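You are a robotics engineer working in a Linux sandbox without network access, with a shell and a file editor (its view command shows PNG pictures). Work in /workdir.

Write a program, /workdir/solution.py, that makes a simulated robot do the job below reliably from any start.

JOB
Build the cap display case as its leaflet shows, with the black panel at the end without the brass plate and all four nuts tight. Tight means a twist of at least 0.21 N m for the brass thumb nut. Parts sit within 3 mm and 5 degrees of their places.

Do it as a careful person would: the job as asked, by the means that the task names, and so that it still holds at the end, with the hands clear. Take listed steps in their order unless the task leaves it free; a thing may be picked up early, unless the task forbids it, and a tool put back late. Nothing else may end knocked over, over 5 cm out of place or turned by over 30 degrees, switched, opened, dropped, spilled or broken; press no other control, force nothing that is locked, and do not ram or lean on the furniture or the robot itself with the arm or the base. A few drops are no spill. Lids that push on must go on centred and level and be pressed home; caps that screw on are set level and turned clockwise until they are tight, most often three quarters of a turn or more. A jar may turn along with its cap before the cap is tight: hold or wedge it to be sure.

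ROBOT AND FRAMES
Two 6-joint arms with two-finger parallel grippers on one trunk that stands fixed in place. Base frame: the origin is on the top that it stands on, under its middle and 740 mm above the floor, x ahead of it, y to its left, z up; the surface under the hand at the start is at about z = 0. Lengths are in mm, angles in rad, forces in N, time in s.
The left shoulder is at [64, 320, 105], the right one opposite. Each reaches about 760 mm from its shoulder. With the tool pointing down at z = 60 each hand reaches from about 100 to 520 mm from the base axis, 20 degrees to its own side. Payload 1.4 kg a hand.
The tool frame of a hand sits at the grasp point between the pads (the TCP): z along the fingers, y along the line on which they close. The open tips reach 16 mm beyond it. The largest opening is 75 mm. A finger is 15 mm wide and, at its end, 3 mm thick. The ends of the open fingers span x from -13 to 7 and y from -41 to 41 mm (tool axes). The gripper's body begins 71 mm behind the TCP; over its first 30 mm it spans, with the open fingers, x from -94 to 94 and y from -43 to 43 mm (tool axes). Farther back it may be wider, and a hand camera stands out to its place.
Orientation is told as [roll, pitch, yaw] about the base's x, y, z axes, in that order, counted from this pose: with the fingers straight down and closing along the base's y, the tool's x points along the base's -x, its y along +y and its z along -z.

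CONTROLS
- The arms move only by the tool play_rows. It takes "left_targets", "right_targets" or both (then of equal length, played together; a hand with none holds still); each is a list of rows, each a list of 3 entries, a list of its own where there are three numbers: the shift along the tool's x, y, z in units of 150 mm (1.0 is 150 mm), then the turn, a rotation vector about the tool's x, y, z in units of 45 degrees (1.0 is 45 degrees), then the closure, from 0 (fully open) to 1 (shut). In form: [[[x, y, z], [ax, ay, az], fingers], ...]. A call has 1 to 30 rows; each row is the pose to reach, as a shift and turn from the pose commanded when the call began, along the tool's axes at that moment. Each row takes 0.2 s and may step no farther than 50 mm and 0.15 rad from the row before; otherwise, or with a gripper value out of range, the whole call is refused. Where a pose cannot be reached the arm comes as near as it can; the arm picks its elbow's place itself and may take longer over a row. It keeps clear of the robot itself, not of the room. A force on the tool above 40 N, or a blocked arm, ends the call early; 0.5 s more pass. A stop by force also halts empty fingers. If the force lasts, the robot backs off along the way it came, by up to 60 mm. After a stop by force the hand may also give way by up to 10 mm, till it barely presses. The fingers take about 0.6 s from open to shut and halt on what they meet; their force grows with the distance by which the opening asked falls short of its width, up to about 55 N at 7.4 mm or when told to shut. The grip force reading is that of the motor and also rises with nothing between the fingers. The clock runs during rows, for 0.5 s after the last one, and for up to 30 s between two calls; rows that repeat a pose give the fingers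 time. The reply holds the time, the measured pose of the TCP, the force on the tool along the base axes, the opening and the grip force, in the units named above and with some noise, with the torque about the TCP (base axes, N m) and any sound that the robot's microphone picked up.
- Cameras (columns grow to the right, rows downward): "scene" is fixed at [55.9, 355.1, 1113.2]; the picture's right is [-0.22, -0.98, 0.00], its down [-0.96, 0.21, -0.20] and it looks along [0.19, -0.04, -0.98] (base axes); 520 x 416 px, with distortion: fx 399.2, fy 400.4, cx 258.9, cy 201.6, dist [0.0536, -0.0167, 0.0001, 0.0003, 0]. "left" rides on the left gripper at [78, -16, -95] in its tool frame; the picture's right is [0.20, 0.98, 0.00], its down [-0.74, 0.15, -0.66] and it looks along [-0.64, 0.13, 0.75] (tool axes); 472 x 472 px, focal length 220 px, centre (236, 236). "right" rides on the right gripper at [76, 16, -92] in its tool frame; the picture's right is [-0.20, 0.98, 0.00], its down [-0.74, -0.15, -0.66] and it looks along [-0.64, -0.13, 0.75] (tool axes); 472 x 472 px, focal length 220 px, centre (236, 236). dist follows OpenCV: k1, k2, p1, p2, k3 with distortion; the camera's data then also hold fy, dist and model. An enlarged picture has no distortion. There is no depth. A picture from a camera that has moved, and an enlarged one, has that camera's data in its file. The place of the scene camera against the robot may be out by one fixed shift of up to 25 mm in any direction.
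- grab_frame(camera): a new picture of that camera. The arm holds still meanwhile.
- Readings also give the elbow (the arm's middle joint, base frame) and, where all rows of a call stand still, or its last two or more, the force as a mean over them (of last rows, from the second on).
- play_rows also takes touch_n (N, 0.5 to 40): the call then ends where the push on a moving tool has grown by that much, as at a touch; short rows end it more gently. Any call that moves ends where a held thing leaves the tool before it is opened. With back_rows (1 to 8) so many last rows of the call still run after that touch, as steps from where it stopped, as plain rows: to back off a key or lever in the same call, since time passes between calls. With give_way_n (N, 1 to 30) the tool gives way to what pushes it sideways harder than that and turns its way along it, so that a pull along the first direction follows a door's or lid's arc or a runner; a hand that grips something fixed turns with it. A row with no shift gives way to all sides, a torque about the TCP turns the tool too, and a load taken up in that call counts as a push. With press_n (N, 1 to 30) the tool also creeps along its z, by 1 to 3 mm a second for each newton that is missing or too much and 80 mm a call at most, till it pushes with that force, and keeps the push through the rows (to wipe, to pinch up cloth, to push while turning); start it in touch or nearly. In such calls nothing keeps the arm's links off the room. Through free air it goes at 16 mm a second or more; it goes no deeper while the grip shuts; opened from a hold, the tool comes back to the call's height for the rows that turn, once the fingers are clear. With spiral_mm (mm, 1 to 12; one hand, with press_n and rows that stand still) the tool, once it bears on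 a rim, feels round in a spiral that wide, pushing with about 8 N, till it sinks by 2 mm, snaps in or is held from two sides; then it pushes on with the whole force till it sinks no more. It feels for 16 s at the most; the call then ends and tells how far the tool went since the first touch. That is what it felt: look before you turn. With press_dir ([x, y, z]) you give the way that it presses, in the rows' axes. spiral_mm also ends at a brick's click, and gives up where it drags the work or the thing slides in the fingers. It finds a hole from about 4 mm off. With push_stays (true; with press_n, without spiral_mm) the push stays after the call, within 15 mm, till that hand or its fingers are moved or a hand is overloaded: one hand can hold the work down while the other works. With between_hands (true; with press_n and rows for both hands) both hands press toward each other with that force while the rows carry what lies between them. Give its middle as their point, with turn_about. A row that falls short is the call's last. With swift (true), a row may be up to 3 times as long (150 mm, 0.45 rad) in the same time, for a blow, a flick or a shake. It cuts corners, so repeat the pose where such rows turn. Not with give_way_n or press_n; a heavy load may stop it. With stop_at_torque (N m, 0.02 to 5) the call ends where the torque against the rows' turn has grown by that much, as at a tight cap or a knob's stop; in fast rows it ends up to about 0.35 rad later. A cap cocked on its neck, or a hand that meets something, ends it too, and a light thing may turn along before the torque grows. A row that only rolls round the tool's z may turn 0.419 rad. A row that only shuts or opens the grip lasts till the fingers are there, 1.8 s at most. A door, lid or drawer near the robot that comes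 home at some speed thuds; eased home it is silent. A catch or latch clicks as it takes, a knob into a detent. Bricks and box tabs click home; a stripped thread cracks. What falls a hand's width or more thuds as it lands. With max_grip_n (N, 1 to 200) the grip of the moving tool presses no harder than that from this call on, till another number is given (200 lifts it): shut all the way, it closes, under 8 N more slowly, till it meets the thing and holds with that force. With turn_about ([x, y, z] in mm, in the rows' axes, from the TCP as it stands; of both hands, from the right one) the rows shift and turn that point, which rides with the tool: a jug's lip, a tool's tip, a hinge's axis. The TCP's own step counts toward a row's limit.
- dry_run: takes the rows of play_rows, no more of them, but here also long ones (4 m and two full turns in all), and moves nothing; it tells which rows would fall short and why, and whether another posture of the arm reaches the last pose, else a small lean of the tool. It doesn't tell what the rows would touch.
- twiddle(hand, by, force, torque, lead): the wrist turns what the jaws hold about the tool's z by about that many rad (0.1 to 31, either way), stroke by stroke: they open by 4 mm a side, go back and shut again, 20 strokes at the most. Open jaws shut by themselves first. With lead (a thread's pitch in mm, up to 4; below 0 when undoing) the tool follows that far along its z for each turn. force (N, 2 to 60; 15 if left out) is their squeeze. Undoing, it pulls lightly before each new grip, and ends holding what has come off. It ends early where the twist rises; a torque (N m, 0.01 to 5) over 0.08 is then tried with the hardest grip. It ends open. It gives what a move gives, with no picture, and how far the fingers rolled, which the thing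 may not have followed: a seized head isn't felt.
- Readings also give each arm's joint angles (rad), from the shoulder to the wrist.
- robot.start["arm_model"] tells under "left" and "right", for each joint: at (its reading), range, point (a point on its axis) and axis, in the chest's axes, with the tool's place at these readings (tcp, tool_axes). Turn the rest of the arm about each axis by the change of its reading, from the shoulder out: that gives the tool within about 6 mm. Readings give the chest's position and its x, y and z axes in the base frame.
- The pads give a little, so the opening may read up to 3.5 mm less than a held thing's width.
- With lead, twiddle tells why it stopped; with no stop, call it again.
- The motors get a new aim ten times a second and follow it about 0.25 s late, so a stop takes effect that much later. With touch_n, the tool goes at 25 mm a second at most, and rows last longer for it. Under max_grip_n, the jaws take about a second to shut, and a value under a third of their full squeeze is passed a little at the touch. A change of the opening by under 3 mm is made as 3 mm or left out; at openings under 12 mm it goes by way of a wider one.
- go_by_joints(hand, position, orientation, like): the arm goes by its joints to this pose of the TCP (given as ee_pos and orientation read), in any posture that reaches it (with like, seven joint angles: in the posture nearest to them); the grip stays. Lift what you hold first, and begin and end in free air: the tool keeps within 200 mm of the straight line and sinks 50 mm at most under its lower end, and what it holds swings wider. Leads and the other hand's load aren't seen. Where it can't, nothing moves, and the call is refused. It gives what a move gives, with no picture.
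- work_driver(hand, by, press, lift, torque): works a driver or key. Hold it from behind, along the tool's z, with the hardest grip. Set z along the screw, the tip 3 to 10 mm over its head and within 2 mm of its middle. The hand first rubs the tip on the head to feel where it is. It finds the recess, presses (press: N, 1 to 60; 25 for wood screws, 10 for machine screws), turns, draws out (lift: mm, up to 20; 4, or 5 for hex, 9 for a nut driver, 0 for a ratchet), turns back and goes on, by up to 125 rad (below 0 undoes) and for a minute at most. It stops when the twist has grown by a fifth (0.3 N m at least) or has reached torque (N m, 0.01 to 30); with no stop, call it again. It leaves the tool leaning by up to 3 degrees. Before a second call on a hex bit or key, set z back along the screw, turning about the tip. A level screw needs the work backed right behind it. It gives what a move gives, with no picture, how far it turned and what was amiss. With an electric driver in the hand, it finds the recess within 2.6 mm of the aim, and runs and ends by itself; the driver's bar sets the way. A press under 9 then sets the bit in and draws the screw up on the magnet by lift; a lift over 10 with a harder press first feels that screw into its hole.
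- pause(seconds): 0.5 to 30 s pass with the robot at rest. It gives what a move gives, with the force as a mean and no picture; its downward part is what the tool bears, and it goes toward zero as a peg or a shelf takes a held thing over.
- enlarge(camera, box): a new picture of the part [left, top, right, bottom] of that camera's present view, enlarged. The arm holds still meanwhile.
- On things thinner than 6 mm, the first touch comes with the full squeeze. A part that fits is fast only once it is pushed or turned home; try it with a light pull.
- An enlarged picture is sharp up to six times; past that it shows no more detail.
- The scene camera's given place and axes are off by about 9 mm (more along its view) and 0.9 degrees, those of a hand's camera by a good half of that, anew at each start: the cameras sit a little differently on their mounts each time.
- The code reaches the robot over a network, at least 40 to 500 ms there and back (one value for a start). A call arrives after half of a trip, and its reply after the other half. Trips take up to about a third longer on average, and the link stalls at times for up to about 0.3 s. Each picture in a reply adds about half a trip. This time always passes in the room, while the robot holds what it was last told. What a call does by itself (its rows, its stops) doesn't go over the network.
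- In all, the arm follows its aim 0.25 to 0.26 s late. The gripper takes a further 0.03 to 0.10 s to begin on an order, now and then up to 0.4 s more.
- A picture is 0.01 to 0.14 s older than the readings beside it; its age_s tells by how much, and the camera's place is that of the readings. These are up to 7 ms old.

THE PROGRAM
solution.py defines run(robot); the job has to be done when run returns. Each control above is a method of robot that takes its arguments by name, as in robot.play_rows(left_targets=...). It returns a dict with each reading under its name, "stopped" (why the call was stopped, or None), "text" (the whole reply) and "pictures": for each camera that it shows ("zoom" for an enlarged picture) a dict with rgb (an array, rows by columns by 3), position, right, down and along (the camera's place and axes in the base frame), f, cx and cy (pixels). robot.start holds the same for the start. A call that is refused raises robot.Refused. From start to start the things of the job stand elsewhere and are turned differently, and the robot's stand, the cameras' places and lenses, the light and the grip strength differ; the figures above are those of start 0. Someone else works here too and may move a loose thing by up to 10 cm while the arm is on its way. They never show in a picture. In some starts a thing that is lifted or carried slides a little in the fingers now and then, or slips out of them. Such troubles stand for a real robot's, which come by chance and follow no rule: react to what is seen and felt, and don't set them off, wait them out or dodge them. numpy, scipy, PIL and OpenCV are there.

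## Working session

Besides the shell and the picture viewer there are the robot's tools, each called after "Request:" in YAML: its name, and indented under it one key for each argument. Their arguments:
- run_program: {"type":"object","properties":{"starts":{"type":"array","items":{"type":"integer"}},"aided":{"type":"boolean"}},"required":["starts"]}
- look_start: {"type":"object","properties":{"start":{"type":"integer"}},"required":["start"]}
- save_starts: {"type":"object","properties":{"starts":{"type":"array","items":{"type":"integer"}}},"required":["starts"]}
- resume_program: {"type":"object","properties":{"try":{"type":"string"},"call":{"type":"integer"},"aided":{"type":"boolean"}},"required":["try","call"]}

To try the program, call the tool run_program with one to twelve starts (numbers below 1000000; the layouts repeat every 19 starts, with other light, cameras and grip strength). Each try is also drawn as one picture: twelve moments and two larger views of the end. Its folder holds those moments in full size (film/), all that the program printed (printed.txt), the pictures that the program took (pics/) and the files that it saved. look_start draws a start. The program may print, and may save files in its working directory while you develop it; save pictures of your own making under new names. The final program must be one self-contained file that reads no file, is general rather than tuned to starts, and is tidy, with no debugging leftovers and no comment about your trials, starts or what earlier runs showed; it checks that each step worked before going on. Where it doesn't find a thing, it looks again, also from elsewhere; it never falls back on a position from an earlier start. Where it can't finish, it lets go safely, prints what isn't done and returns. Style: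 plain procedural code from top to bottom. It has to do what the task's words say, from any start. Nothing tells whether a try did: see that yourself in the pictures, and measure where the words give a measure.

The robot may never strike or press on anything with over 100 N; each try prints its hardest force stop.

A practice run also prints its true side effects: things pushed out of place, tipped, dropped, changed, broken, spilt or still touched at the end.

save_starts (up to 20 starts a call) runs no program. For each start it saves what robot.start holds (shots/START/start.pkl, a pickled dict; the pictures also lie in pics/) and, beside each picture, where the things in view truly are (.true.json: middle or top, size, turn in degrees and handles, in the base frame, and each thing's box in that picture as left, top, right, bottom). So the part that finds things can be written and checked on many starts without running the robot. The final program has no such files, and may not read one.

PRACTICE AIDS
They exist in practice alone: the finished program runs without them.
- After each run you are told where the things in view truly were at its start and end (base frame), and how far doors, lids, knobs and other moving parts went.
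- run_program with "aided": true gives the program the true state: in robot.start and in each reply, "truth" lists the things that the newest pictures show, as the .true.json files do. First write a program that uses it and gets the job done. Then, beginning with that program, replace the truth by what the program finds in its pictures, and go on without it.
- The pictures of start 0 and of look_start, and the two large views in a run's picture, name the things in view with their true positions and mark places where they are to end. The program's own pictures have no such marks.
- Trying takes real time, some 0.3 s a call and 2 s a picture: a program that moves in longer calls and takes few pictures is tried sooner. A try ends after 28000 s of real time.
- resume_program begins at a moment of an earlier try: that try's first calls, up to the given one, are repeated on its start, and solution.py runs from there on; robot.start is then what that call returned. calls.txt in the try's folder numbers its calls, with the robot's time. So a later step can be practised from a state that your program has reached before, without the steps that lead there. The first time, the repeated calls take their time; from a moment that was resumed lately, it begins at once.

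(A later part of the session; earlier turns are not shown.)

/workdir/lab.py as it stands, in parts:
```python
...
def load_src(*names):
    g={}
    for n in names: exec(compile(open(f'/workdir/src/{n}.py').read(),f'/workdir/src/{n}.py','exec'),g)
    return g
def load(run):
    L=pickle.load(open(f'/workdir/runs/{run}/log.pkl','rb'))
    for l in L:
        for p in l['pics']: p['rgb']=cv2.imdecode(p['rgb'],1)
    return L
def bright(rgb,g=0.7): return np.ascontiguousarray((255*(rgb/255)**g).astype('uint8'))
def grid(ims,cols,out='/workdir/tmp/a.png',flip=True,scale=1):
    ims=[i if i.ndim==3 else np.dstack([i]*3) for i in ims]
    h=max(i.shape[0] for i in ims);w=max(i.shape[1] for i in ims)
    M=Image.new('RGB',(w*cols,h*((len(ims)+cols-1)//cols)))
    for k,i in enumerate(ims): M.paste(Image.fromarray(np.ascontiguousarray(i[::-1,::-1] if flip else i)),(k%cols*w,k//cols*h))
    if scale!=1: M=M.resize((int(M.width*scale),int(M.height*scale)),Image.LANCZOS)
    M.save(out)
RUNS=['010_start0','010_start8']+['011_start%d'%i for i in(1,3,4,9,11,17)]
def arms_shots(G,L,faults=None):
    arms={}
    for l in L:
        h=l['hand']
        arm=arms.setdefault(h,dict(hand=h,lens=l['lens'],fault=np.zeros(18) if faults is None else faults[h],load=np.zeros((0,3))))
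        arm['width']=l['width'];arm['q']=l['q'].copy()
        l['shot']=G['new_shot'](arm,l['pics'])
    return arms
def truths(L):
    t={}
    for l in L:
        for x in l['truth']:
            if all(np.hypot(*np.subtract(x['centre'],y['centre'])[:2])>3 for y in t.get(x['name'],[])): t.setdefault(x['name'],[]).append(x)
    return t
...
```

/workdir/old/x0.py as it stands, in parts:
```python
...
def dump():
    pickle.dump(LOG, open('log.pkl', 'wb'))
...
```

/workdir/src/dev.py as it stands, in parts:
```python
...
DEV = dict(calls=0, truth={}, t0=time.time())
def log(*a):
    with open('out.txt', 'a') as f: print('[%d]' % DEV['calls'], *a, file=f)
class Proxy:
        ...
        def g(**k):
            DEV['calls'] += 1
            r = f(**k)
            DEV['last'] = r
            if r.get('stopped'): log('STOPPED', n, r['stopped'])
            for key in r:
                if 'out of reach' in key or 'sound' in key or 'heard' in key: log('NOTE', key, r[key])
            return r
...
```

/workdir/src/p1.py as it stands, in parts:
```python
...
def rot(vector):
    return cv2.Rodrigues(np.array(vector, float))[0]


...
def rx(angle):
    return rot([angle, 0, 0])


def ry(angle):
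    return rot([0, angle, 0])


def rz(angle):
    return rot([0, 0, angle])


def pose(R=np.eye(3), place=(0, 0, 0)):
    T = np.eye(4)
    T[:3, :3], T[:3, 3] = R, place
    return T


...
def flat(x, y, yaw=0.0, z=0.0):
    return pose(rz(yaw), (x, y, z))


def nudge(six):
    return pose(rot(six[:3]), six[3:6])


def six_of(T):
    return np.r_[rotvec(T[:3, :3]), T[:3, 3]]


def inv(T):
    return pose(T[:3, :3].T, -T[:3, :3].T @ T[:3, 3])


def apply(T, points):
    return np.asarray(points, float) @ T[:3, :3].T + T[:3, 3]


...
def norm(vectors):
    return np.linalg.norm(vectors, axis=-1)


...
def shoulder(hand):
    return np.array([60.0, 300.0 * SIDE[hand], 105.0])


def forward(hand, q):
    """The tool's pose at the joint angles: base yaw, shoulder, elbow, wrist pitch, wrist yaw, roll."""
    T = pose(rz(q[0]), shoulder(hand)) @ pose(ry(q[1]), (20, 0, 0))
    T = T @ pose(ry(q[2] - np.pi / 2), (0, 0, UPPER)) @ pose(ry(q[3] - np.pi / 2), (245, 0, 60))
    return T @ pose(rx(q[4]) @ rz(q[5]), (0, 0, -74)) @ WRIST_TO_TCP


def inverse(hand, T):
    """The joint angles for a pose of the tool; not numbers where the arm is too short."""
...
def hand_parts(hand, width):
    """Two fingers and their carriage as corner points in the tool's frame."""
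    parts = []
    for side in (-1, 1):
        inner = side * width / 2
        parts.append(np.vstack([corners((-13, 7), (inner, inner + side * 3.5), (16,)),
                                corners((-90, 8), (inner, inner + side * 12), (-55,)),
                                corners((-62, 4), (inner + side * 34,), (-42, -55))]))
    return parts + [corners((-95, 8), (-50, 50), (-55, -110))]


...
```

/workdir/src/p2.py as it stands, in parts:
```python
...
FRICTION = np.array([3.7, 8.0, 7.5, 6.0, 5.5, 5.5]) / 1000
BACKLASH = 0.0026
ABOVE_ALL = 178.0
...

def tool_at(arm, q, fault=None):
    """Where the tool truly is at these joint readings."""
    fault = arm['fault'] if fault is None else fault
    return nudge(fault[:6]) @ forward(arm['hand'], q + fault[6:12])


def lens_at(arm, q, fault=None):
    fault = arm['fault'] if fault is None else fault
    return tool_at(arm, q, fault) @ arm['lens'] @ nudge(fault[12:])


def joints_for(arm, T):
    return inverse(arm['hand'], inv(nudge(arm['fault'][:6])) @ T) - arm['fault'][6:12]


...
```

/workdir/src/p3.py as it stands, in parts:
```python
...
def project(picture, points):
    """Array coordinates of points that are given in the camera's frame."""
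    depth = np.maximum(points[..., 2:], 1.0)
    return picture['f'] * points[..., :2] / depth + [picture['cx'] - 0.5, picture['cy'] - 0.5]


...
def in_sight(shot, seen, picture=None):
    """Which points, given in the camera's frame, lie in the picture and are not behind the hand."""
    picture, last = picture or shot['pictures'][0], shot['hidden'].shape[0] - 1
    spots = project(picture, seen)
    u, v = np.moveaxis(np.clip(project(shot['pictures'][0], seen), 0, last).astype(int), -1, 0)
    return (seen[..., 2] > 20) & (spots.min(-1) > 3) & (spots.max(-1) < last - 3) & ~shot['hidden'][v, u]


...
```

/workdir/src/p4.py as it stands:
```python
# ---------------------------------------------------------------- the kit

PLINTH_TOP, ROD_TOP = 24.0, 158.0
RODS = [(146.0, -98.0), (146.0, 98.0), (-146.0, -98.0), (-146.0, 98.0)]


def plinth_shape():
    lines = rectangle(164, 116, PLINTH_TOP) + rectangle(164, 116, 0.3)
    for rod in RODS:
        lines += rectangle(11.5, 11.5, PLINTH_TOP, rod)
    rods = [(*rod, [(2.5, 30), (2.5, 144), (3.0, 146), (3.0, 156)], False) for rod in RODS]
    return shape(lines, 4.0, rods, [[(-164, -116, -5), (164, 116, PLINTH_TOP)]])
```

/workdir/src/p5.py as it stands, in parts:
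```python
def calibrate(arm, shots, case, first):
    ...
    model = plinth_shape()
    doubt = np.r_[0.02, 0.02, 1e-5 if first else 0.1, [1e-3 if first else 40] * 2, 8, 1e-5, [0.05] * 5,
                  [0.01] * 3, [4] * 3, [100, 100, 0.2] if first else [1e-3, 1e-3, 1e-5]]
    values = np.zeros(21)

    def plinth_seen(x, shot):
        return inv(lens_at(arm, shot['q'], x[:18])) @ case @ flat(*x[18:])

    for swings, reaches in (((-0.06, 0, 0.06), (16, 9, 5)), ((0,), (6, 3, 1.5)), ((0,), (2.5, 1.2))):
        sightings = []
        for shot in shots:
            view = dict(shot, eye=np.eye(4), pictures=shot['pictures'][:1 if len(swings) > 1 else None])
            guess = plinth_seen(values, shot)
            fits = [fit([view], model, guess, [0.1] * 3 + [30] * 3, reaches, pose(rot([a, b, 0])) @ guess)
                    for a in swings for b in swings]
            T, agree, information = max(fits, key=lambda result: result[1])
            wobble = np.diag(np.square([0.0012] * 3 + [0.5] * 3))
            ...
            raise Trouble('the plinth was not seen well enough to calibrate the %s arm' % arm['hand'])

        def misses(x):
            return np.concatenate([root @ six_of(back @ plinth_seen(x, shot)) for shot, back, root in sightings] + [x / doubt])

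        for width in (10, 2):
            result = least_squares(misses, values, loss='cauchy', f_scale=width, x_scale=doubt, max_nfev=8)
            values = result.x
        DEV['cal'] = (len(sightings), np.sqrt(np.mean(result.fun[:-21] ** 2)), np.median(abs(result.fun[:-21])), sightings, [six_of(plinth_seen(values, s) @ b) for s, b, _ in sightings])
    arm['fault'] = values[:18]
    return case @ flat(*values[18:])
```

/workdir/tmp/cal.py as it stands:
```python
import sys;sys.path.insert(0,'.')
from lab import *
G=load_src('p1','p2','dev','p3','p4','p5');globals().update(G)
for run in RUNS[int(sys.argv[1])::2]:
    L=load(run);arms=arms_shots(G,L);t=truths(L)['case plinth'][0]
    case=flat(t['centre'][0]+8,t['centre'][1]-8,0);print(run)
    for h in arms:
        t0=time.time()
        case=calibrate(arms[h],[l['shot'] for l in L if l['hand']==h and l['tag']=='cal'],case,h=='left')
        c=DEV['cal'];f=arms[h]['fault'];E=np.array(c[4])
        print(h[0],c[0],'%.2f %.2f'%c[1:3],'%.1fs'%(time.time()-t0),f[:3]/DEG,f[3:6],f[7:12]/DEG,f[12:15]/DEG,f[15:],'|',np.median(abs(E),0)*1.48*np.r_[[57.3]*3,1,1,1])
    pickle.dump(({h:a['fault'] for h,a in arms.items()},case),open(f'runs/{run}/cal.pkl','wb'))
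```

```bash
cd /workdir; sed -i 's/PLINTH_TOP, ROD_TOP = 24.0, 158.0/PLINTH_TOP, ROD_TOP = 22.0, 158.0/; s/(2.5, 30), (2.5, 144), (3.0, 146), (3.0, 156)/(2.6, 28), (2.6, 144), (2.9, 146), (2.9, 155)/; s/rectangle(164, 116, 0.3)/rectangle(164, 116, 0.5)/' src/p4.py
python3 - <<'E'
s=open('/workdir/src/p5.py').read()
s=s.replace("(((-0.06, 0, 0.06), (16, 9, 5)), ((0,), (6, 3, 1.5)), ((0,), (2.5, 1.2)))","(((-0.06, 0, 0.06), (20, 12, 7, 4, 2)), ((0,), (8, 5, 3, 2)), ((0,), (4, 2, 1.2)), ((0,), (2, 1.2)))")
s=s.replace("        DEV['cal'] =","        print('   ',len(sightings),np.median(abs(result.fun[:-21])).round(2),end='')\n        DEV['cal'] =")
open('/workdir/src/p5.py','w').write(s)
E
export OMP_NUM_THREADS=1; python3 tmp/cal.py 0 > tmp/o0 2>&1 & python3 tmp/cal.py 1; wait; cat tmp/o0
```

```text
010_start8
    18 1.11    18 0.69    18 0.65    18 0.71l 18 1.52 0.71 6.8s [ 0.03 -0.64 -0.  ] [ 0.   -0.   -8.21] [ 0.51  0.11  3.16 -1.68  0.76] [ 0.02 -0.2  -0.25] [ 0.27  4.33 -0.59] | [0.12 0.17 0.08 0.72 0.87 0.58]
    18 2.6    18 0.62    18 0.65    18 0.64r 18 1.49 0.64 7.4s [-0.46 -0.58 -0.2 ] [-10.38  -2.49  -7.12] [ 0.34  0.08  1.82 -0.68  0.74] [ 0.51  0.25 -0.07] [ 5.32 -1.74 -7.51] | [0.11 0.14 0.1  0.66 0.94 0.52]
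011_start3
    18 1.11    18 0.6    18 0.63    18 0.65l 18 1.55 0.65 6.7s [-0.18 -0.26 -0.  ] [ 0.   -0.   -3.35] [ 0.19 -0.23 -1.05  0.1  -0.1 ] [-0.69 -0.1   0.08] [-2.69 -2.95 -3.01] | [0.22 0.33 0.13 1.58 0.51 0.84]
    17 2.23    18 0.88    18 0.7    18 0.74r 18 1.30 0.74 7.6s [-0.   -1.06 -0.31] [23.91 -0.45 -7.87] [0.64 0.33 4.09 1.1  2.34] [-0.28  0.36  0.01] [ 3.74  5.79 -2.86] | [0.11 0.24 0.11 0.46 0.75 0.4 ]
011_start9
    18 1.02    18 0.62    18 0.7    18 0.72l 18 1.67 0.72 6.8s [ 0.14 -1.07 -0.  ] [ 0.   -0.   -6.48] [ 0.74  0.54  2.89 -0.38  1.54] [-0.1  -0.14 -0.38] [ 2.85  1.25 -1.36] | [0.13 0.2  0.19 1.19 0.82 0.79]
    15 6.54    18 2.99    16 1.56    17 1.2r 17 2.71 1.20 7.4s [-0.39  0.98 -0.39] [-14.91  -4.39  -8.32] [ 2.33 -4.7   5.29 -0.85 -0.8 ] [ 0.63 -0.29 -0.11] [-1.72 -1.85 -1.83] | [0.21 0.37 0.22 3.48 2.72 1.43]
011_start17
    18 0.84    18 0.57    18 0.6    18 0.5l 18 1.08 0.50 6.1s [-0.04 -0.51  0.  ] [ 0.   -0.   -4.51] [ 0.17  0.53  1.5  -2.13  0.8 ] [-0.43  0.25  0.01] [2.67 4.74 4.65] | [0.11 0.18 0.1  0.68 0.77 0.53]
    12 3.56    16 0.87    18 0.65    18 0.62r 18 1.16 0.62 6.7s [-0.39 -0.77  0.16] [ 0.46 -1.05 -8.28] [ 0.32  0.26  3.19 -2.3  -0.06] [-0.21 -0.09 -0.18] [ 1.71  1.06 -2.15] | [0.12 0.12 0.15 0.84 1.45 0.71]
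010_start0
    18 1.73    18 0.79    18 0.74    18 0.67l 18 1.58 0.67 6.7s [-0.09 -0.91 -0.  ] [ 0.   -0.   -5.03] [ 0.73 -0.21  1.1   0.47  1.78] [-0.16  0.22  0.36] [-5.62 -3.55 -1.59] | [0.08 0.38 0.13 1.36 0.65 0.82]
    18 3.24    18 0.92    18 0.65    18 0.62r 18 1.59 0.62 7.5s [-0.17 -0.15  0.19] [-19.11  -4.42  -1.47] [-0.02  0.01 -3.09 -0.31  0.36] [0.19 0.17 0.3 ] [ -3.32  -3.93 -14.3 ] | [0.18 0.17 0.13 0.46 0.68 0.66]
011_start1
    18 0.79    18 0.8    18 0.84    18 0.8l 18 1.42 0.80 6.7s [ 0.12 -0.36 -0.  ] [-0.   -0.   -2.81] [ 0.25 -0.28 -2.13 -2.14 -0.97] [-0.35  0.21  0.49] [-3.78  0.14 -4.06] | [0.16 0.31 0.13 1.21 1.16 0.83]
    18 1.09    18 0.64    18 0.66    18 0.54r 18 1.21 0.54 7.4s [-0.4  -0.96 -0.27] [ 4.4  -1.89 -6.59] [ 0.66 -0.13 -0.61 -1.28  1.31] [-0.11  0.19  0.05] [1.2  5.88 8.5 ] | [0.15 0.15 0.06 0.61 0.64 0.35]
011_start4
    18 1.5    18 0.92    18 0.85    18 0.8l 18 1.85 0.80 6.4s [ 0.09 -0.53  0.  ] [-0.   -0.   -0.11] [ 0.09  0.74 -4.6   0.13 -1.97] [ 0.1  -0.3  -0.16] [-0.04  0.57  4.85] | [0.2  0.32 0.16 1.01 1.23 0.6 ]
    18 2.35    18 1.07    18 0.83    18 0.71r 18 1.61 0.71 7.5s [-0.21 -0.74  0.11] [ 3.18  2.55 -4.28] [ 0.68 -0.17 -2.08 -1.62  0.13] [-0.14  0.35  0.36] [-0.78  0.2  14.36] | [0.16 0.2  0.12 0.78 1.05 0.51]
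011_start11
    18 3.23    18 1.07    18 0.55    18 0.5l 18 1.43 0.50 6.9s [ 0.09 -0.36  0.  ] [ 0.   -0.   -4.21] [-0.04  0.6   1.13  1.19  1.41] [ 0.13  0.06 -0.02] [-0.34  8.89  4.3 ] | [0.12 0.13 0.1  0.62 0.73 0.21]
    18 1.38    18 0.61    18 0.69    18 0.59r 18 1.29 0.59 7.9s [-0.43 -0.55 -0.07] [  0.83  -2.4  -10.05] [ 0.33 -0.68  2.32  0.52 -1.74] [-0.07  0.37  0.16] [ 5.16 -2.18 -2.73] | [0.1  0.15 0.08 0.4  0.61 0.41]
```

```bash
cd /workdir; cat > tmp/sight.py <<'E'
import sys;sys.path.insert(0,'.')
from lab import *
G=load_src('p1','p2','dev','p3','p4','p5');globals().update(G)
out=[]
for run in RUNS:
    F,case=pickle.load(open(f'runs/{run}/cal.pkl','rb'))
    L=load(run);arms=arms_shots(G,L,F);m=plinth_shape()
    for h in arms:
        S=[]
        for l in L:
            if l['hand']==h and l['tag']=='cal':
                s=l['shot'];R=[fit([s],m,case,[.1]*3+[30]*3,r) for r in((8,5,3,2,1.2,1.2),(3,2,1.2,1.2))]
                T,a,I=max(R,key=lambda r:r[1])
                if a>.68: S.append(dict(C=inv(s['eye'])@T,I=I,q=s['q'],motor=l['motor'],way=l['way'],aim=l['aim']))
        out.append(dict(run=run,h=h,S=S,case=case,lens=arms[h]['lens'],fault=F[h]));print(run,h,len(S),end='; ')
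pickle.dump(out,open('tmp/sight.pkl','wb'))
E
python3 tmp/sight.py
cat > tmp/ms.py <<'E'
import sys;sys.path.insert(0,'.')
from lab import *
G=load_src('p1','p2');globals().update(G)
D=pickle.load(open('tmp/sight.pkl','rb'))
def frames(h,q):
    T=pose(rz(q[0]), shoulder(h));F=[T]
    for S in(pose(ry(q[1]), [20, 0, 0]),pose(ry(q[2] - np.pi / 2), [0, 0, 264]),pose(ry(q[3] - np.pi / 2), [245, 0, 60]),pose(rx(q[4]),[0,0,-74]),pose(rz(q[5]))):
        T=T@S;F.append(T)
    return F
ax=[2,1,1,1,0,2]
def grav(h,q):
    F=frames(h,q)
    M=[(1,1.4,[0,0,132]),(2,1.0,[120,0,50]),(3,.45,[20,0,-55]),(4,.4,[0,0,-10]),(5,.9,[-10,0,-70])]
    return np.array([sum(np.cross(apply(F[j],c)-F[i][:3,3],[0,0,-9.81e-3*m])@F[i][:3,ax[i]] for j,m,c in M if j>=i) for i in range(6)])
def Ad(T):
    R=T[:3,:3];p=T[:3,3];return np.block([[R,np.zeros((3,3))],[np.cross(np.eye(3),p)@R,R]])
sets=[]
for d in D:
    h=d['h'];f=d['fault'];arm=dict(hand=h,lens=d['lens'],fault=f);rows=[]
    for s in d['S']:
        q=s['q'].copy();q[0]=s['motor'];E=lens_at(arm,q);Cm=d['case']@inv(s['C'])
        e=six_of(inv(E)@Cm)
        A=Ad(s['C']);cov=A@np.linalg.inv(s['I']+1e-6*np.eye(6))@A.T
        F=[nudge(f[:6])@x for x in frames(h,q+f[6:12])]
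        Jq=np.array([Ad(inv(E)@F[i])[:,ax[i]] for i in range(6)]).T
        Jl=np.hstack([Ad(inv(E)@F[i]) for i in range(5)])
        rows.append(dict(e=e,cov=cov,Jq=Jq,Jb=Ad(inv(E)),Jl=Jl,q=q,G=grav(h,q),way=s['way']))
    sets.append(rows)
def test(name,extra,prior,show=False):
    res=[];X=[];loo=[]
    for rows in sets:
        A=[];b=[];Js=[]
        qm=np.mean([r['q'] for r in rows],0)
        for r in rows:
            r['qm']=qm
            J=np.hstack([r['Jb'],r['Jq'],np.eye(6)]+[x for x in extra(r)]);W=np.linalg.inv(np.linalg.cholesky(r['cov']+np.diag(np.square([.001]*3+[.4]*3))))
            A.append(W@J);b.append(W@r['e']);Js.append(J)
        p=np.r_[[.03]*3,[30]*3,[.05]*6,[.01]*3,[10]*3,prior];A=np.array(A)*p;b=np.array(b);w=np.ones(b.shape)
        for it in range(5):
            H=np.einsum('nki,nk,nkj->nij',A,w,A);g=np.einsum('nki,nk,nk->ni',A,w,b);x=np.linalg.solve(H.sum(0)+np.eye(len(p)),g.sum(0));w=1/(1+((b-A@x)/2.5)**2)
        for i,r in enumerate(rows):
            xi=np.linalg.solve(H.sum(0)-H[i]+np.eye(len(p)),g.sum(0)-g[i]);loo.append(r['e']-Js[i]@(xi*p))
        X.append((x*p)[18:])
    print('%-22s'%name,np.median(np.abs(loo),0)*1.48*np.r_[[57.3]*3,1,1,1])
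    if show: print('   mean',np.mean(X,0)*1000,'\n   std ',np.std(X,0)*1000)
    return np.array(X)
if __name__=='__main__':
    test('base',lambda r:[],[])
    test('way',lambda r:[r['Jq']*r['way']],[.005]*6,1)
    w1=lambda r:r['Jq'][:,:1]*r['way'][0]
    test('way1',lambda r:[w1(r)],[.005])
    test('flex',lambda r:[w1(r),r['Jq']*r['G']],[.005]+[.01]*6,1)
    test('signG',lambda r:[w1(r),r['Jq']*np.tanh(r['G']/.01)],[.005]+[.01]*6,1)
    test('scale',lambda r:[w1(r),r['Jq']*(r['q']-r['qm'])],[.005]+[.01]*6,1)
    test('sincos',lambda r:[w1(r),r['Jq']*np.sin(r['q']),r['Jq']*np.cos(r['q'])],[.005]+[.01]*12,1)
    test('links',lambda r:[w1(r),r['Jl']],[.005]+([.004]*3+[1]*3)*5,0)
E
python3 tmp/ms.py
```

```text
010_start0 left 18; 010_start0 right 18; 010_start8 left 18; 010_start8 right 18; 011_start1 left 18; 011_start1 right 18; 011_start3 left 18; 011_start3 right 18; 011_start4 left 18; 011_start4 right 17; 011_start9 left 16; 011_start9 right 8; 011_start11 left 18; 011_start11 right 18; 011_start17 left 18; 011_start17 right 18; base                   [0.16 0.22 0.14 0.81 0.79 0.64]
way                    [0.14 0.16 0.11 0.7  0.77 0.5 ]
   mean [-2.48  0.47 -0.35 -0.62 -0.67 -0.65] 
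   std  [0.38 1.32 0.57 0.24 0.27 0.48]
way1                   [0.14 0.17 0.12 0.74 0.75 0.49]
flex                   [0.09 0.1  0.1  0.57 0.61 0.45]
   mean [-2.15  0.    0.81  2.59  1.4  14.27  4.28] 
   std  [0.35 0.   0.36 2.   2.16 2.27 2.36]
signG                  [0.13 0.13 0.09 0.7  0.68 0.5 ]
   mean [-2.11  0.    2.97  0.18  0.03  2.14  0.45] 
   std  [0.33 0.   2.58 0.76 0.31 0.55 0.38]
scale                  [0.1  0.09 0.1  0.53 0.62 0.46]
   mean [-2.16  0.71  7.54 -0.06 -6.55 -6.71 -0.61] 
   std  [0.33 1.05 4.16 2.35 2.49 1.82 0.34]
sincos                 [0.09 0.1  0.09 0.57 0.62 0.43]
   mean [-2.16 -0.96  2.22  2.34 -2.42 -7.16 -0.88 -0.24 13.62 -0.09  5.89 -2.48  0.43] 
   std  [ 0.39  2.45  2.55  2.85  1.51  1.95  0.51  4.02 11.33  2.33  2.41  3.24  0.52]
links                  [0.13 0.14 0.14 0.66 0.71 0.53]
```

```bash
cd /workdir; cat > tmp/ms2.py <<'E'
import sys;sys.path.insert(0,'tmp')
from ms import *
def shared(name,extra,prior,own=lambda r:[],ownprior=[]):
    n=len(prior);y=np.zeros(n);P=[]
    p=np.r_[[.03]*3,[30]*3,[.05]*6,[.01]*3,[10]*3,ownprior]
    for rows in sets:
        qm=np.mean([r['q'] for r in rows],0)
        for r in rows: r['qm']=qm
        W=np.array([np.linalg.inv(np.linalg.cholesky(r['cov']+np.diag(np.square([.0007]*3+[.3]*3)))) for r in rows])
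        J=np.array([np.hstack([r['Jb'],r['Jq'],np.eye(6)]+own(r)) for r in rows])*p;K=np.array([np.hstack(extra(r)) for r in rows])*prior;e=np.array([r['e'] for r in rows])
        P.append([W@J,W@K,np.einsum('nij,nj->ni',W,e),np.ones(e.shape),J,K,e])
    for it in range(8):
        S=np.eye(n);s=np.zeros(n)
        for A,B,b,w,*_ in P:
            A2,B2,b2=A.reshape(-1,len(p)),B.reshape(-1,n),b.ravel();w2=w.ravel()[:,None]
            H=np.linalg.inv(A2.T@(A2*w2)+np.eye(len(p)));C=B2.T@(A2*w2);S+=B2.T@(B2*w2)-C@H@C.T;s+=(B2*w2).T@b2-C@H@((A2*w2).T@b2)
        y=np.linalg.solve(S,s);loo=[];X=[];ch=[]
        for k,(A,B,b,w,J,K,e) in enumerate(P):
            b=b-B@y;H=np.einsum('nki,nk,nkj->nij',A,w,A);g=np.einsum('nki,nk,nk->ni',A,w,b);x=np.linalg.solve(H.sum(0)+np.eye(len(p)),g.sum(0));P[k][3]=1/(1+((b-A@x)/2.5)**2);X.append(x*p);ch+=list(abs(b-A@x).ravel())
            for i in range(len(e)): loo.append(e[i]-K[i]@y-J[i]@np.linalg.solve(H.sum(0)-H[i]+np.eye(len(p)),g.sum(0)-g[i]))
    print('%-12s'%name,np.median(np.abs(loo),0)*1.48*np.r_[[57.3]*3,1,1,1],'%.3f'%np.mean(np.minimum(ch,3)));print('    ',y*prior*1000)
    if ownprior: print('    own',np.std(X,0)[18:]*1000)
way=lambda r:r['Jq']*r['way'];fl=lambda r:r['Jq']*r['G'];sg=lambda r:r['Jq']*np.tanh(r['G']/.02);sc=lambda r:r['Jq']*(r['q']-r['qm'])
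shared('way+flex',lambda r:[way(r),fl(r)],[.005]*6+[.02]*6)
shared('way+scale',lambda r:[way(r),sc(r)],[.005]*6+[.02]*6)
shared('w+f+sg',lambda r:[way(r),fl(r),sg(r)],[.005]*6+[.02]*6+[.005]*6)
shared('w+f+sg+sc',lambda r:[way(r),fl(r),sg(r),sc(r)],[.005]*6+[.02]*6+[.005]*6+[.02]*6)
shared('w+f own f',lambda r:[way(r),fl(r)],[.005]*6+[.02]*6,lambda r:[fl(r)],[.001,.001,.001,.003,.004,.003])
shared('w+f+links',lambda r:[way(r),fl(r),r['Jl']],[.005]*6+[.02]*6+([.004]*3+[1]*3)*5)
shared('w+f ownlinks',lambda r:[way(r),fl(r)],[.005]*6+[.02]*6,lambda r:[r['Jl']],([.002]*3+[.5]*3)*5)
E
python3 tmp/ms2.py
```

```text
way+flex     [0.09 0.09 0.08 0.54 0.61 0.45] 0.837
     [-2.52 -0.4  -0.19 -0.18 -0.5  -0.62  0.    0.78  2.25  1.32 15.73  5.51]
way+scale    [0.09 0.08 0.09 0.55 0.61 0.45] 0.838
     [-2.59 -0.37 -0.03 -0.14 -0.54 -0.61  0.73  6.21 -0.97 -7.38 -7.43 -0.28]
w+f+sg       [0.08 0.08 0.06 0.52 0.56 0.37] 0.717
     [-2.42 -0.37 -0.06 -0.14 -0.44 -0.57  0.    0.73  0.99  3.62  9.58  0.39  0.    3.95  0.52 -0.51  1.41  0.23]
w+f+sg+sc    [0.08 0.08 0.06 0.52 0.55 0.37] 0.709
     [-2.49 -0.32  0.05 -0.12 -0.49 -0.59  0.   -1.13  3.26  2.94  4.43  1.23  0.    3.19 -1.82  0.03  1.32  0.29  0.92 14.42 -1.15  0.59 -2.08  0.01]
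w+f own f    [0.09 0.09 0.09 0.54 0.6  0.43] 0.796
     [-2.54 -0.52 -0.16 -0.14 -0.52 -0.66  0.    0.95  2.24  2.41 15.9   4.24]
    own [0.   0.34 0.98 1.06 1.7  0.66]
w+f+links    [0.09 0.09 0.09 0.53 0.59 0.45] 0.818
     [  -2.52   -0.34   -0.08   -0.12   -0.46   -0.57    0.      0.75    2.43    0.59   13.04    9.14   -0.37   -0.43   -0.03  226.3    45.78    2.51    0.01   -0.43   -1.36  109.8    45.78 -405.45
    0.23   -0.89    0.14 -452.51   45.78  222.65    0.2     0.41    0.84  267.99   45.78  393.45    0.14   -1.78   -0.04  267.99  -18.03 -120.  ]
w+f ownlinks [0.09 0.09 0.08 0.52 0.55 0.43] 0.758
     [-2.47 -0.34 -0.11 -0.16 -0.45 -0.59  0.    0.79  2.1   1.14 13.29  7.58]
    own [  0.75   0.01   0.   327.82  61.42   0.22   0.82   0.01   1.42  11.08  61.42 261.31   0.99   0.03   1.03 126.49  61.42  35.66   0.07   0.01   0.77 180.67  61.42 202.1    0.01   0.92   0.   180.67
 217.42   4.33]
```

```bash
cd /workdir; cat > tmp/ms3.py <<'E'
import sys;sys.path.insert(0,'tmp')
src=open('tmp/ms2.py').read().split("way=lambda")[0];exec(src)
def tq(q):
    f,p=q[1]+q[2]-np.pi/2,q[1]+q[2]+q[3]-np.pi
    t4=-1.8*np.sin(p);t3=t4+5.4*np.cos(f)+1.5*np.sin(f);return np.array([0,t3+8.9*np.sin(q[1]),t3,t4,-.66*np.sin(q[4])*np.cos(p),0])
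print(sets[0][0]['G'],tq(sets[0][0]['q']),np.percentile([r['G'][1] for s in sets for r in s],[0,10,25,50,100]))
for off,w in((0,.1),(0,.5),(-.7,.1),(.7,.1),(-1.4,.1),(0,1e3)):
    shared('%s %s'%(off,w),lambda r:[r['Jq'][:,:1]*r['way'][0],(r['Jq']*tq(r['q']))[:,1:5],(r['Jq']*np.tanh((tq(r['q'])+[0,off,0,0,0,0])/[1,w,1,1,.02,1]))[:,[1,4]]],[.005]+[.02]*4+[.005]*2)
E
python3 tmp/ms3.py
```

```text
[ 0.    4.35  5.58  0.57 -0.15  0.03] [ 0.    4.36  5.58  0.55 -0.11  0.  ] [-2.75 -0.64  0.69  3.34  9.19]
0 0.1        [0.09 0.09 0.07 0.48 0.56 0.38] 0.754
     [-2.21  0.64  1.17  3.54  8.37  3.96  1.58]
0 0.5        [0.08 0.08 0.08 0.51 0.54 0.37] 0.751
     [-2.22  0.54  1.18  3.72  8.32  4.32  1.6 ]
-0.7 0.1     [0.08 0.09 0.09 0.54 0.59 0.42] 0.831
     [-2.23  0.57  2.16  1.98  8.5   1.35  1.55]
0.7 0.1      [0.08 0.09 0.07 0.49 0.57 0.39] 0.725
     [-2.22  0.67  1.04  3.61  8.41  4.68  1.55]
-1.4 0.1     [0.09 0.09 0.09 0.53 0.58 0.44] 0.841
     [-2.23  0.67  2.29  1.43  8.58  0.37  1.52]
0 1000.0     [0.09 0.09 0.09 0.54 0.58 0.45] 0.842
     [-2.23  0.73  2.41  1.22  8.69  0.    1.51]
```

```bash
cd /workdir; python3 - <<'E'
s=open('src/p2.py').read()
s=s.replace('''def tool_at(arm, q, fault=None):
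    """Where the tool truly is at these joint readings."""
    fault = arm['fault'] if fault is None else fault
    return nudge(fault[:6]) @ forward(arm['hand'], q + fault[6:12])
''','''def sag(q):
    """How far the gears yield to the arm's weight, by their spring and their backlash."""
    fore, pitch = q[1] + q[2] - np.pi / 2, q[1] + q[2] + q[3] - np.pi
    wrist, swing = -1.8 * np.sin(pitch), -0.66 * np.sin(q[4]) * np.cos(pitch)
    elbow = wrist + 5.4 * np.cos(fore) + 1.5 * np.sin(fore)
    lean = elbow + 8.9 * np.sin(q[1])
    return np.array([0, 0.62 * lean + 4.6 * (np.tanh((lean + 0.5) / 0.4) - 1), 1.1 * elbow, 3.6 * wrist,
                     8.4 * swing + 1.55 * np.tanh(swing / 0.03), 0]) / 1000


def tool_at(arm, q, fault=None):
    """Where the tool truly is at these joint readings."""
    fault = arm['fault'] if fault is None else fault
    return nudge(fault[:6]) @ forward(arm['hand'], q + fault[6:12] + sag(q))
''')
s=s.replace('''    return inverse(arm['hand'], inv(nudge(arm['fault'][:6])) @ T) - arm['fault'][6:12]
''','''    q = inverse(arm['hand'], inv(nudge(arm['fault'][:6])) @ T) - arm['fault'][6:12]
    return q - sag(q - sag(q - sag(q)))
''').replace("BACKLASH = 0.0026","BACKLASH = 0.0023")
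open('src/p2.py','w').write(s)
E
cat > src/p5.py <<'E'
def sighting(shot, model, guess, swing, reaches):
    """The model's pose in the camera's frame from one shot, tried from several turns of the camera.
    Gives the pose's inverse and the matrix that weighs a miss against it, or None."""
    view = dict(shot, eye=np.eye(4))
    if swing:
        whole = dict(view, pictures=shot['pictures'][:1])
        tries = [fit([whole], model, guess, [0.1] * 3 + [30] * 3, (20, 12, 7, 4), pose(rot([a, b, 0])) @ guess)
                 for a in (-swing, 0, swing) for b in (-swing, 0, swing)]
        guess = max(tries, key=lambda result: result[1])[0]
    T, agree, information = fit([view], model, guess, [0.1] * 3 + [30] * 3, reaches)
    lever = np.block([[np.eye(3), np.zeros((3, 3))], [np.cross(np.eye(3), inv(T)[:3, 3]), np.eye(3)]])
    spread = np.linalg.inv(information + 1e-6 * np.eye(6)) + lever @ np.diag([1e-6] * 3 + [0.16] * 3) @ lever.T
    DEV.setdefault('ag', []).append((T, agree))
    return (shot, inv(T), np.linalg.inv(np.linalg.cholesky(spread))) if agree > 0.66 else None


def calibrate(arm, shots, case, first):
    """Finds the errors of the arm's stand, joints and camera mount from pictures of the plinth.
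    The first arm fixes the frame, and gives the plinth's pose in it; the second is tied to that."""
    model, values, sightings = plinth_shape(), np.zeros(21), [None] * len(shots)
    doubt = np.r_[0.02, 0.02, 1e-5 if first else 0.1, [1e-3 if first else 40] * 2, 8, 1e-5, [0.05] * 5,
                  [0.01] * 3, [5] * 3, [100, 100, 0.2] if first else [1e-3, 1e-3, 1e-5]]

    def plinth_seen(x, shot):
        return inv(lens_at(arm, shot['q'], x[:18])) @ case @ flat(*x[18:])

    def misses(x):
        return np.concatenate([root @ six_of(back @ plinth_seen(x, shot))
                               for shot, back, root in filter(None, sightings)] + [x / doubt])

    for swing, reaches in ((0.07, (4, 2, 1.2)), (0.03, (4, 2, 1.2)), (0, (4, 2, 1.2)), (0, (2, 1.2))):
        sightings = [(swing and old) or sighting(shot, model, plinth_seen(values, shot), swing, reaches)
                     for shot, old in zip(shots, sightings)]
        for width in (20, 2.5):
            values = least_squares(misses, values, loss='soft_l1' if swing else 'cauchy', f_scale=width,
                                   x_scale=doubt, max_nfev=6).x
        print('  ', len(list(filter(None, sightings))), np.median(abs(misses(values)[:-21])).round(2), end='')
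    S = list(filter(None, sightings)); m = misses(values)[:-21]
    DEV['cal'] = (len(S), np.sqrt(np.mean(m ** 2)), np.median(abs(m)), S, [six_of(plinth_seen(values, s) @ b) for s, b, _ in S])
    arm['fault'] = values[:18]
    return case @ flat(*values[18:])
E
sed -i "s/arm\['q'\]=l\['q'\].copy()/arm['q']=l['q'].copy();arm['q'][0]=l['motor']-.0023*l['way'][0]/" lab.py
export OMP_NUM_THREADS=1; python3 tmp/cal.py 0 > tmp/o0 2>&1 & python3 tmp/cal.py 1; wait; cat tmp/o0
```

```text
010_start8
   10 0.32   18 0.51   18 0.41   18 0.4l 18 0.80 0.40 7.0s [ 0.03 -0.9  -0.  ] [ 0.   -0.   -4.42] [ 0.25  0.39  2.74 -1.67  0.83] [-0.01 -0.22 -0.26] [0.29 2.39 1.77] | [0.09 0.07 0.08 0.43 0.66 0.22]
   9 1.39   18 0.59   18 0.36   18 0.35r 18 0.52 0.35 8.0s [-0.25 -0.8  -0.21] [-8.3  -1.27 -5.37] [ 0.01  0.03  1.76 -0.57  0.75] [ 0.53  0.23 -0.02] [ 5.26 -2.72 -6.82] | [0.05 0.05 0.03 0.25 0.5  0.26]
011_start3
   13 0.62   18 0.59   18 0.43   18 0.42l 18 0.84 0.42 6.5s [-0.13 -0.43 -0.  ] [ 0.   -0.    0.01] [-0.21  0.04 -1.33  0.08 -0.06] [-0.74 -0.12  0.  ] [-2.64 -5.11 -1.01] | [0.12 0.1  0.06 0.7  0.57 0.42]
   9 0.45   18 0.53   18 0.51   18 0.53r 18 0.75 0.53 8.7s [ 0.31 -1.34 -0.26] [24.1   0.06 -5.33] [0.59 0.26 3.9  1.08 2.36] [-0.31  0.4   0.09] [ 3.7   5.19 -2.12] | [0.1  0.08 0.04 0.42 0.39 0.15]
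011_start9
   15 0.78   18 0.78   18 0.5   18 0.49l 18 0.92 0.49 6.1s [-0.05 -1.39 -0.  ] [ 0.   -0.   -3.77] [ 0.71  0.4   2.78 -0.38  1.5 ] [-0.08 -0.11 -0.27] [ 2.61 -0.47  0.02] | [0.05 0.12 0.07 0.72 0.53 0.23]
   8 0.73   18 0.5   18 0.41   18 0.43r 18 0.70 0.43 7.8s [-0.15 -1.16 -0.33] [-1.3  -1.53 -7.09] [ 0.29  0.34  3.03  0.16 -1.29] [ 0.42 -0.23 -0.07] [-2.09 -0.24 -5.86] | [0.04 0.06 0.08 0.25 0.38 0.32]
011_start17
   12 0.55   18 0.53   18 0.46   18 0.44l 18 0.62 0.44 6.0s [-0.09 -0.84  0.  ] [ 0.   -0.   -2.92] [ 0.1   0.26  1.5  -2.1   0.82] [-0.45  0.29  0.09] [2.53 2.95 6.22] | [0.06 0.09 0.05 0.42 0.4  0.4 ]
   4 0.32   18 0.48   18 0.44   18 0.45r 18 0.79 0.45 8.3s [-0.07 -0.9   0.1 ] [ 0.45  0.92 -5.49] [ 0.01  0.25  3.14 -2.22  0.1 ] [-0.2  -0.13 -0.18] [ 1.7   0.54 -0.48] | [0.08 0.05 0.13 0.52 0.82 0.22]
010_start0
   12 1.09   17 0.93   18 0.35   18 0.35l 18 0.69 0.35 7.1s [-0.14 -1.19 -0.  ] [ 0.   -0.   -3.88] [ 0.56 -0.42  1.09  0.47  1.8 ] [-0.16  0.29  0.36] [-5.96 -4.6   0.01] | [0.05 0.07 0.08 0.44 0.25 0.2 ]
   2 0.17   18 0.53   18 0.49   17 0.51r 17 0.91 0.51 10.1s [ 0.11 -0.46  0.23] [-17.23  -2.4   -0.88] [-0.06 -0.35 -3.01 -0.21  0.23] [0.24 0.19 0.26] [ -3.28  -3.9  -14.84] | [0.06 0.05 0.05 0.29 0.47 0.39]
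011_start1
   15 0.68   18 0.69   18 0.6   18 0.59l 18 0.98 0.59 6.3s [ 0.2  -0.62 -0.  ] [-0.   -0.   -0.25] [-0.1   0.08 -2.5  -2.22 -1.05] [-0.41  0.17  0.35] [-3.4  -1.62 -2.55] | [0.1  0.17 0.1  0.77 0.86 0.71]
   6 0.55   18 0.43   17 0.41   17 0.42r 17 0.74 0.42 8.5s [ 0.01 -1.31 -0.33] [ 4.88 -0.66 -3.52] [ 0.62 -0.12 -0.83 -1.25  1.29] [-0.08  0.19  0.07] [1.25 4.93 9.67] | [0.08 0.08 0.06 0.41 0.45 0.26]
011_start4
   12 1.87   18 1.1   18 0.47   18 0.48l 18 1.21 0.48 6.3s [-0.05 -0.71  0.  ] [-0.   -0.    1.21] [-0.03  0.11 -4.24  0.32 -1.85] [ 0.03 -0.3  -0.17] [ 0.07 -1.42  6.71] | [0.06 0.11 0.06 0.57 0.5  0.37]
   3 0.22   18 0.39   18 0.4   18 0.41r 18 0.86 0.41 8.6s [ 0.08 -1.08  0.48] [ 5.42  3.55 -2.65] [ 0.47 -0.27 -2.11 -1.55 -0.01] [-0.12  0.37  0.37] [-0.91 -0.57 15.27] | [0.07 0.05 0.03 0.39 0.3  0.2 ]
011_start11
   8 0.84   18 0.53   18 0.38   18 0.39l 18 0.75 0.39 7.7s [-0.01 -0.58  0.  ] [ 0. -0. -3.] [-0.12  0.15  1.25  1.2   1.41] [ 0.13  0.06 -0.02] [-0.46  7.64  5.62] | [0.08 0.07 0.06 0.33 0.47 0.3 ]
   5 0.61   18 0.36   18 0.3   18 0.29r 18 0.52 0.29 9.2s [-0.08 -0.84 -0.06] [ 1.18 -0.64 -6.78] [ 0.29 -0.61  2.01  0.52 -1.68] [-0.08  0.34  0.19] [ 5.39 -3.06 -1.96] | [0.03 0.04 0.03 0.36 0.34 0.16]
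```

```bash
cd /workdir; sed -i 's/\[0.01\] \* 3, \[5\] \* 3, \[100/[0.01] * 3, 5, 5, 9, [100/' src/p5.py; cat > tmp/v.py <<'E'
import sys;sys.path.insert(0,'.')
from lab import *
G=load_src('p1','p2','dev','p3','p4','p5');globals().update(G)
ims=[]
for run in RUNS[:6]:
    F,case=pickle.load(open(f'runs/{run}/cal.pkl','rb'))
    L=load(run);arms=arms_shots(G,L,F)
    for h in arms:
        l=[l for l in L if l['hand']==h and l['tag']=='mask'][0 if h=='left' else 1];p=l['pics'][0];im=cv2.resize(bright(p['rgb'],.55)[170:430,90:390],None,fx=1.5,fy=1.5,interpolation=cv2.INTER_CUBIC)
        for P in hand_parts(h,l['width'])[:2]:
            uv=(project(p,apply(inv(l['lens']@nudge(F[h][12:])),P))-[90,170]+.5)*1.5-.5
            cv2.polylines(im,[cv2.convexHull(np.round(uv).astype(np.int32))],True,(0,255,0))
        ims.append(im)
grid(ims[:8],4)
E
python3 tmp/v.py
```

```text
(no output)
```

View /workdir/tmp/a.png

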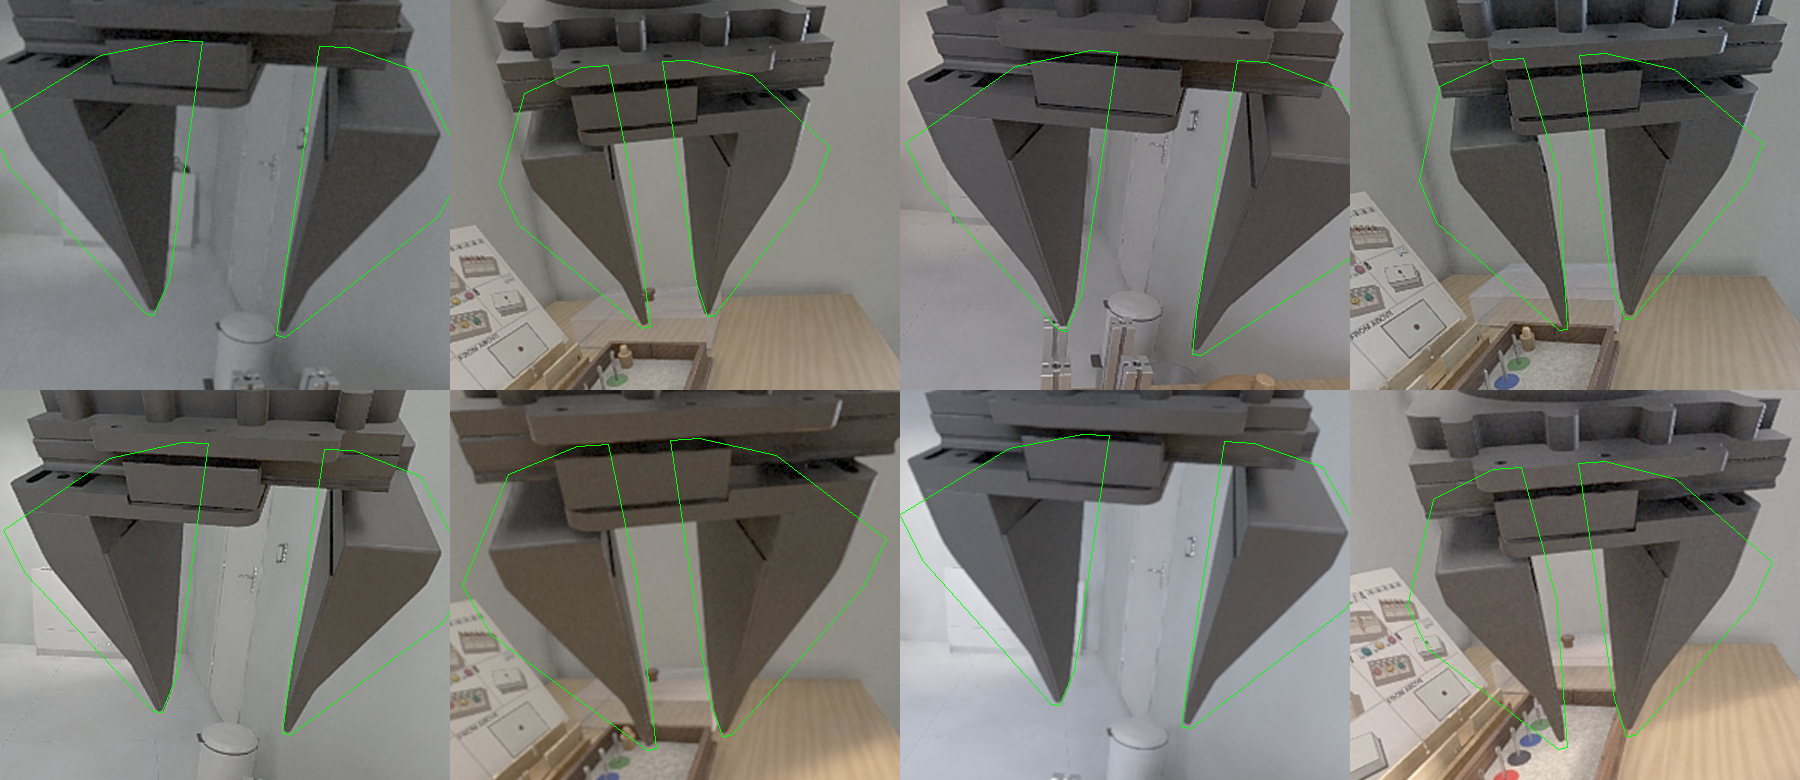

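```bash
cd /workdir; sed -i 's/corners((-62, 4), (inner + side \* 34,), (-42, -55))/corners((-62, 6), (inner + side * 23,), (-44, -55))/' src/p1.py
cat > tmp/v.py <<'E'
import sys;sys.path.insert(0,'.')
from lab import *
G=load_src('p1','p2','dev','p3','p4','p5');globals().update(G)
def ortho(shots,z,box,step=2):
    x,y=np.arange(box[0],box[1],step),np.arange(box[2],box[3],step)
    P=np.stack(np.broadcast_arrays(x[:,None],y[None],z),-1).astype(float);S=[];W=[]
    for s in shots:
        c=apply(inv(s['eye']),P);p=s['pictures'][0];im=np.log(cv2.GaussianBlur(p['rgb'].astype(np.float32),(0,0),.8)+4)
        S.append(cv2.remap(im,project(p,c).astype(np.float32),None,1));W.append(in_sight(s,c)*((s['eye'][2,3]-z)/norm(c)**2)**2*1e5)
    return np.array(S),np.array(W)
ims=[]
for run in RUNS:
    F,case=pickle.load(open(f'runs/{run}/cal.pkl','rb'))
    L=load(run);arms=arms_shots(G,L,F);t=truths(L)
    for h in arms:
        S=[l['shot'] for l in L if l['hand']==h and l['tag']=='fan']
        I,W=ortho(S,10,(60,660,0,780) if h=='left' else (60,660,-500,280))
        M=(I*W[...,None]).sum(0)/(W.sum(0)[...,None]+1e-9)
        a,b=M[...,0]-M[...,1],M[...,1]-M[...,2];ok=W.sum(0)>0
        H,ea,eb=np.histogram2d(a[ok],b[ok],[np.arange(-.2,.8,.01)]*2);H=ndimage.gaussian_filter(H,1.5);H[:,:32]=0;i,j=np.unravel_index(H.argmax(),H.shape)
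        px=lambda c:(int((c[0]-60)/2),int((c[1]-(0 if h=='left' else -500))/2))
        u,v=px(case[:2,3]);pl=np.median(a[u-40:u+40,v-30:v+30]),np.median(b[u-40:u+40,v-30:v+30])
        print(run,h[0],'table %.2f %.2f'%(ea[i],eb[j]),'plinth %.2f %.2f'%pl)
        ims.append(bright(np.clip(np.exp(M)-4,0,255),.8))
grid(ims[:8],4)
E
python3 tmp/v.py
```

```text
010_start0 l table 0.15 0.28 plinth 0.24 0.19
010_start0 r table 0.18 0.30 plinth 0.29 0.23
010_start8 l table 0.25 0.32 plinth 0.33 0.24
010_start8 r table 0.16 0.28 plinth 0.25 0.20
011_start1 l table 0.17 0.30 plinth 0.27 0.22
011_start1 r table 0.24 0.38 plinth 0.33 0.27
011_start3 l table 0.13 0.20 plinth 0.27 0.18
011_start3 r table 0.22 0.28 plinth 0.32 0.20
011_start4 l table 0.17 0.28 plinth 0.00 0.00
011_start4 r table 0.18 0.27 plinth 0.31 0.21
011_start9 l table 0.14 0.26 plinth 0.26 0.23
011_start9 r table 0.22 0.37 plinth 0.34 0.30
011_start11 l table 0.14 0.21 plinth 0.24 0.12
011_start11 r table 0.14 0.24 plinth 0.26 0.16
011_start17 l table 0.15 0.24 plinth 0.24 0.16
011_start17 r table 0.25 0.35 plinth 0.33 0.23
```

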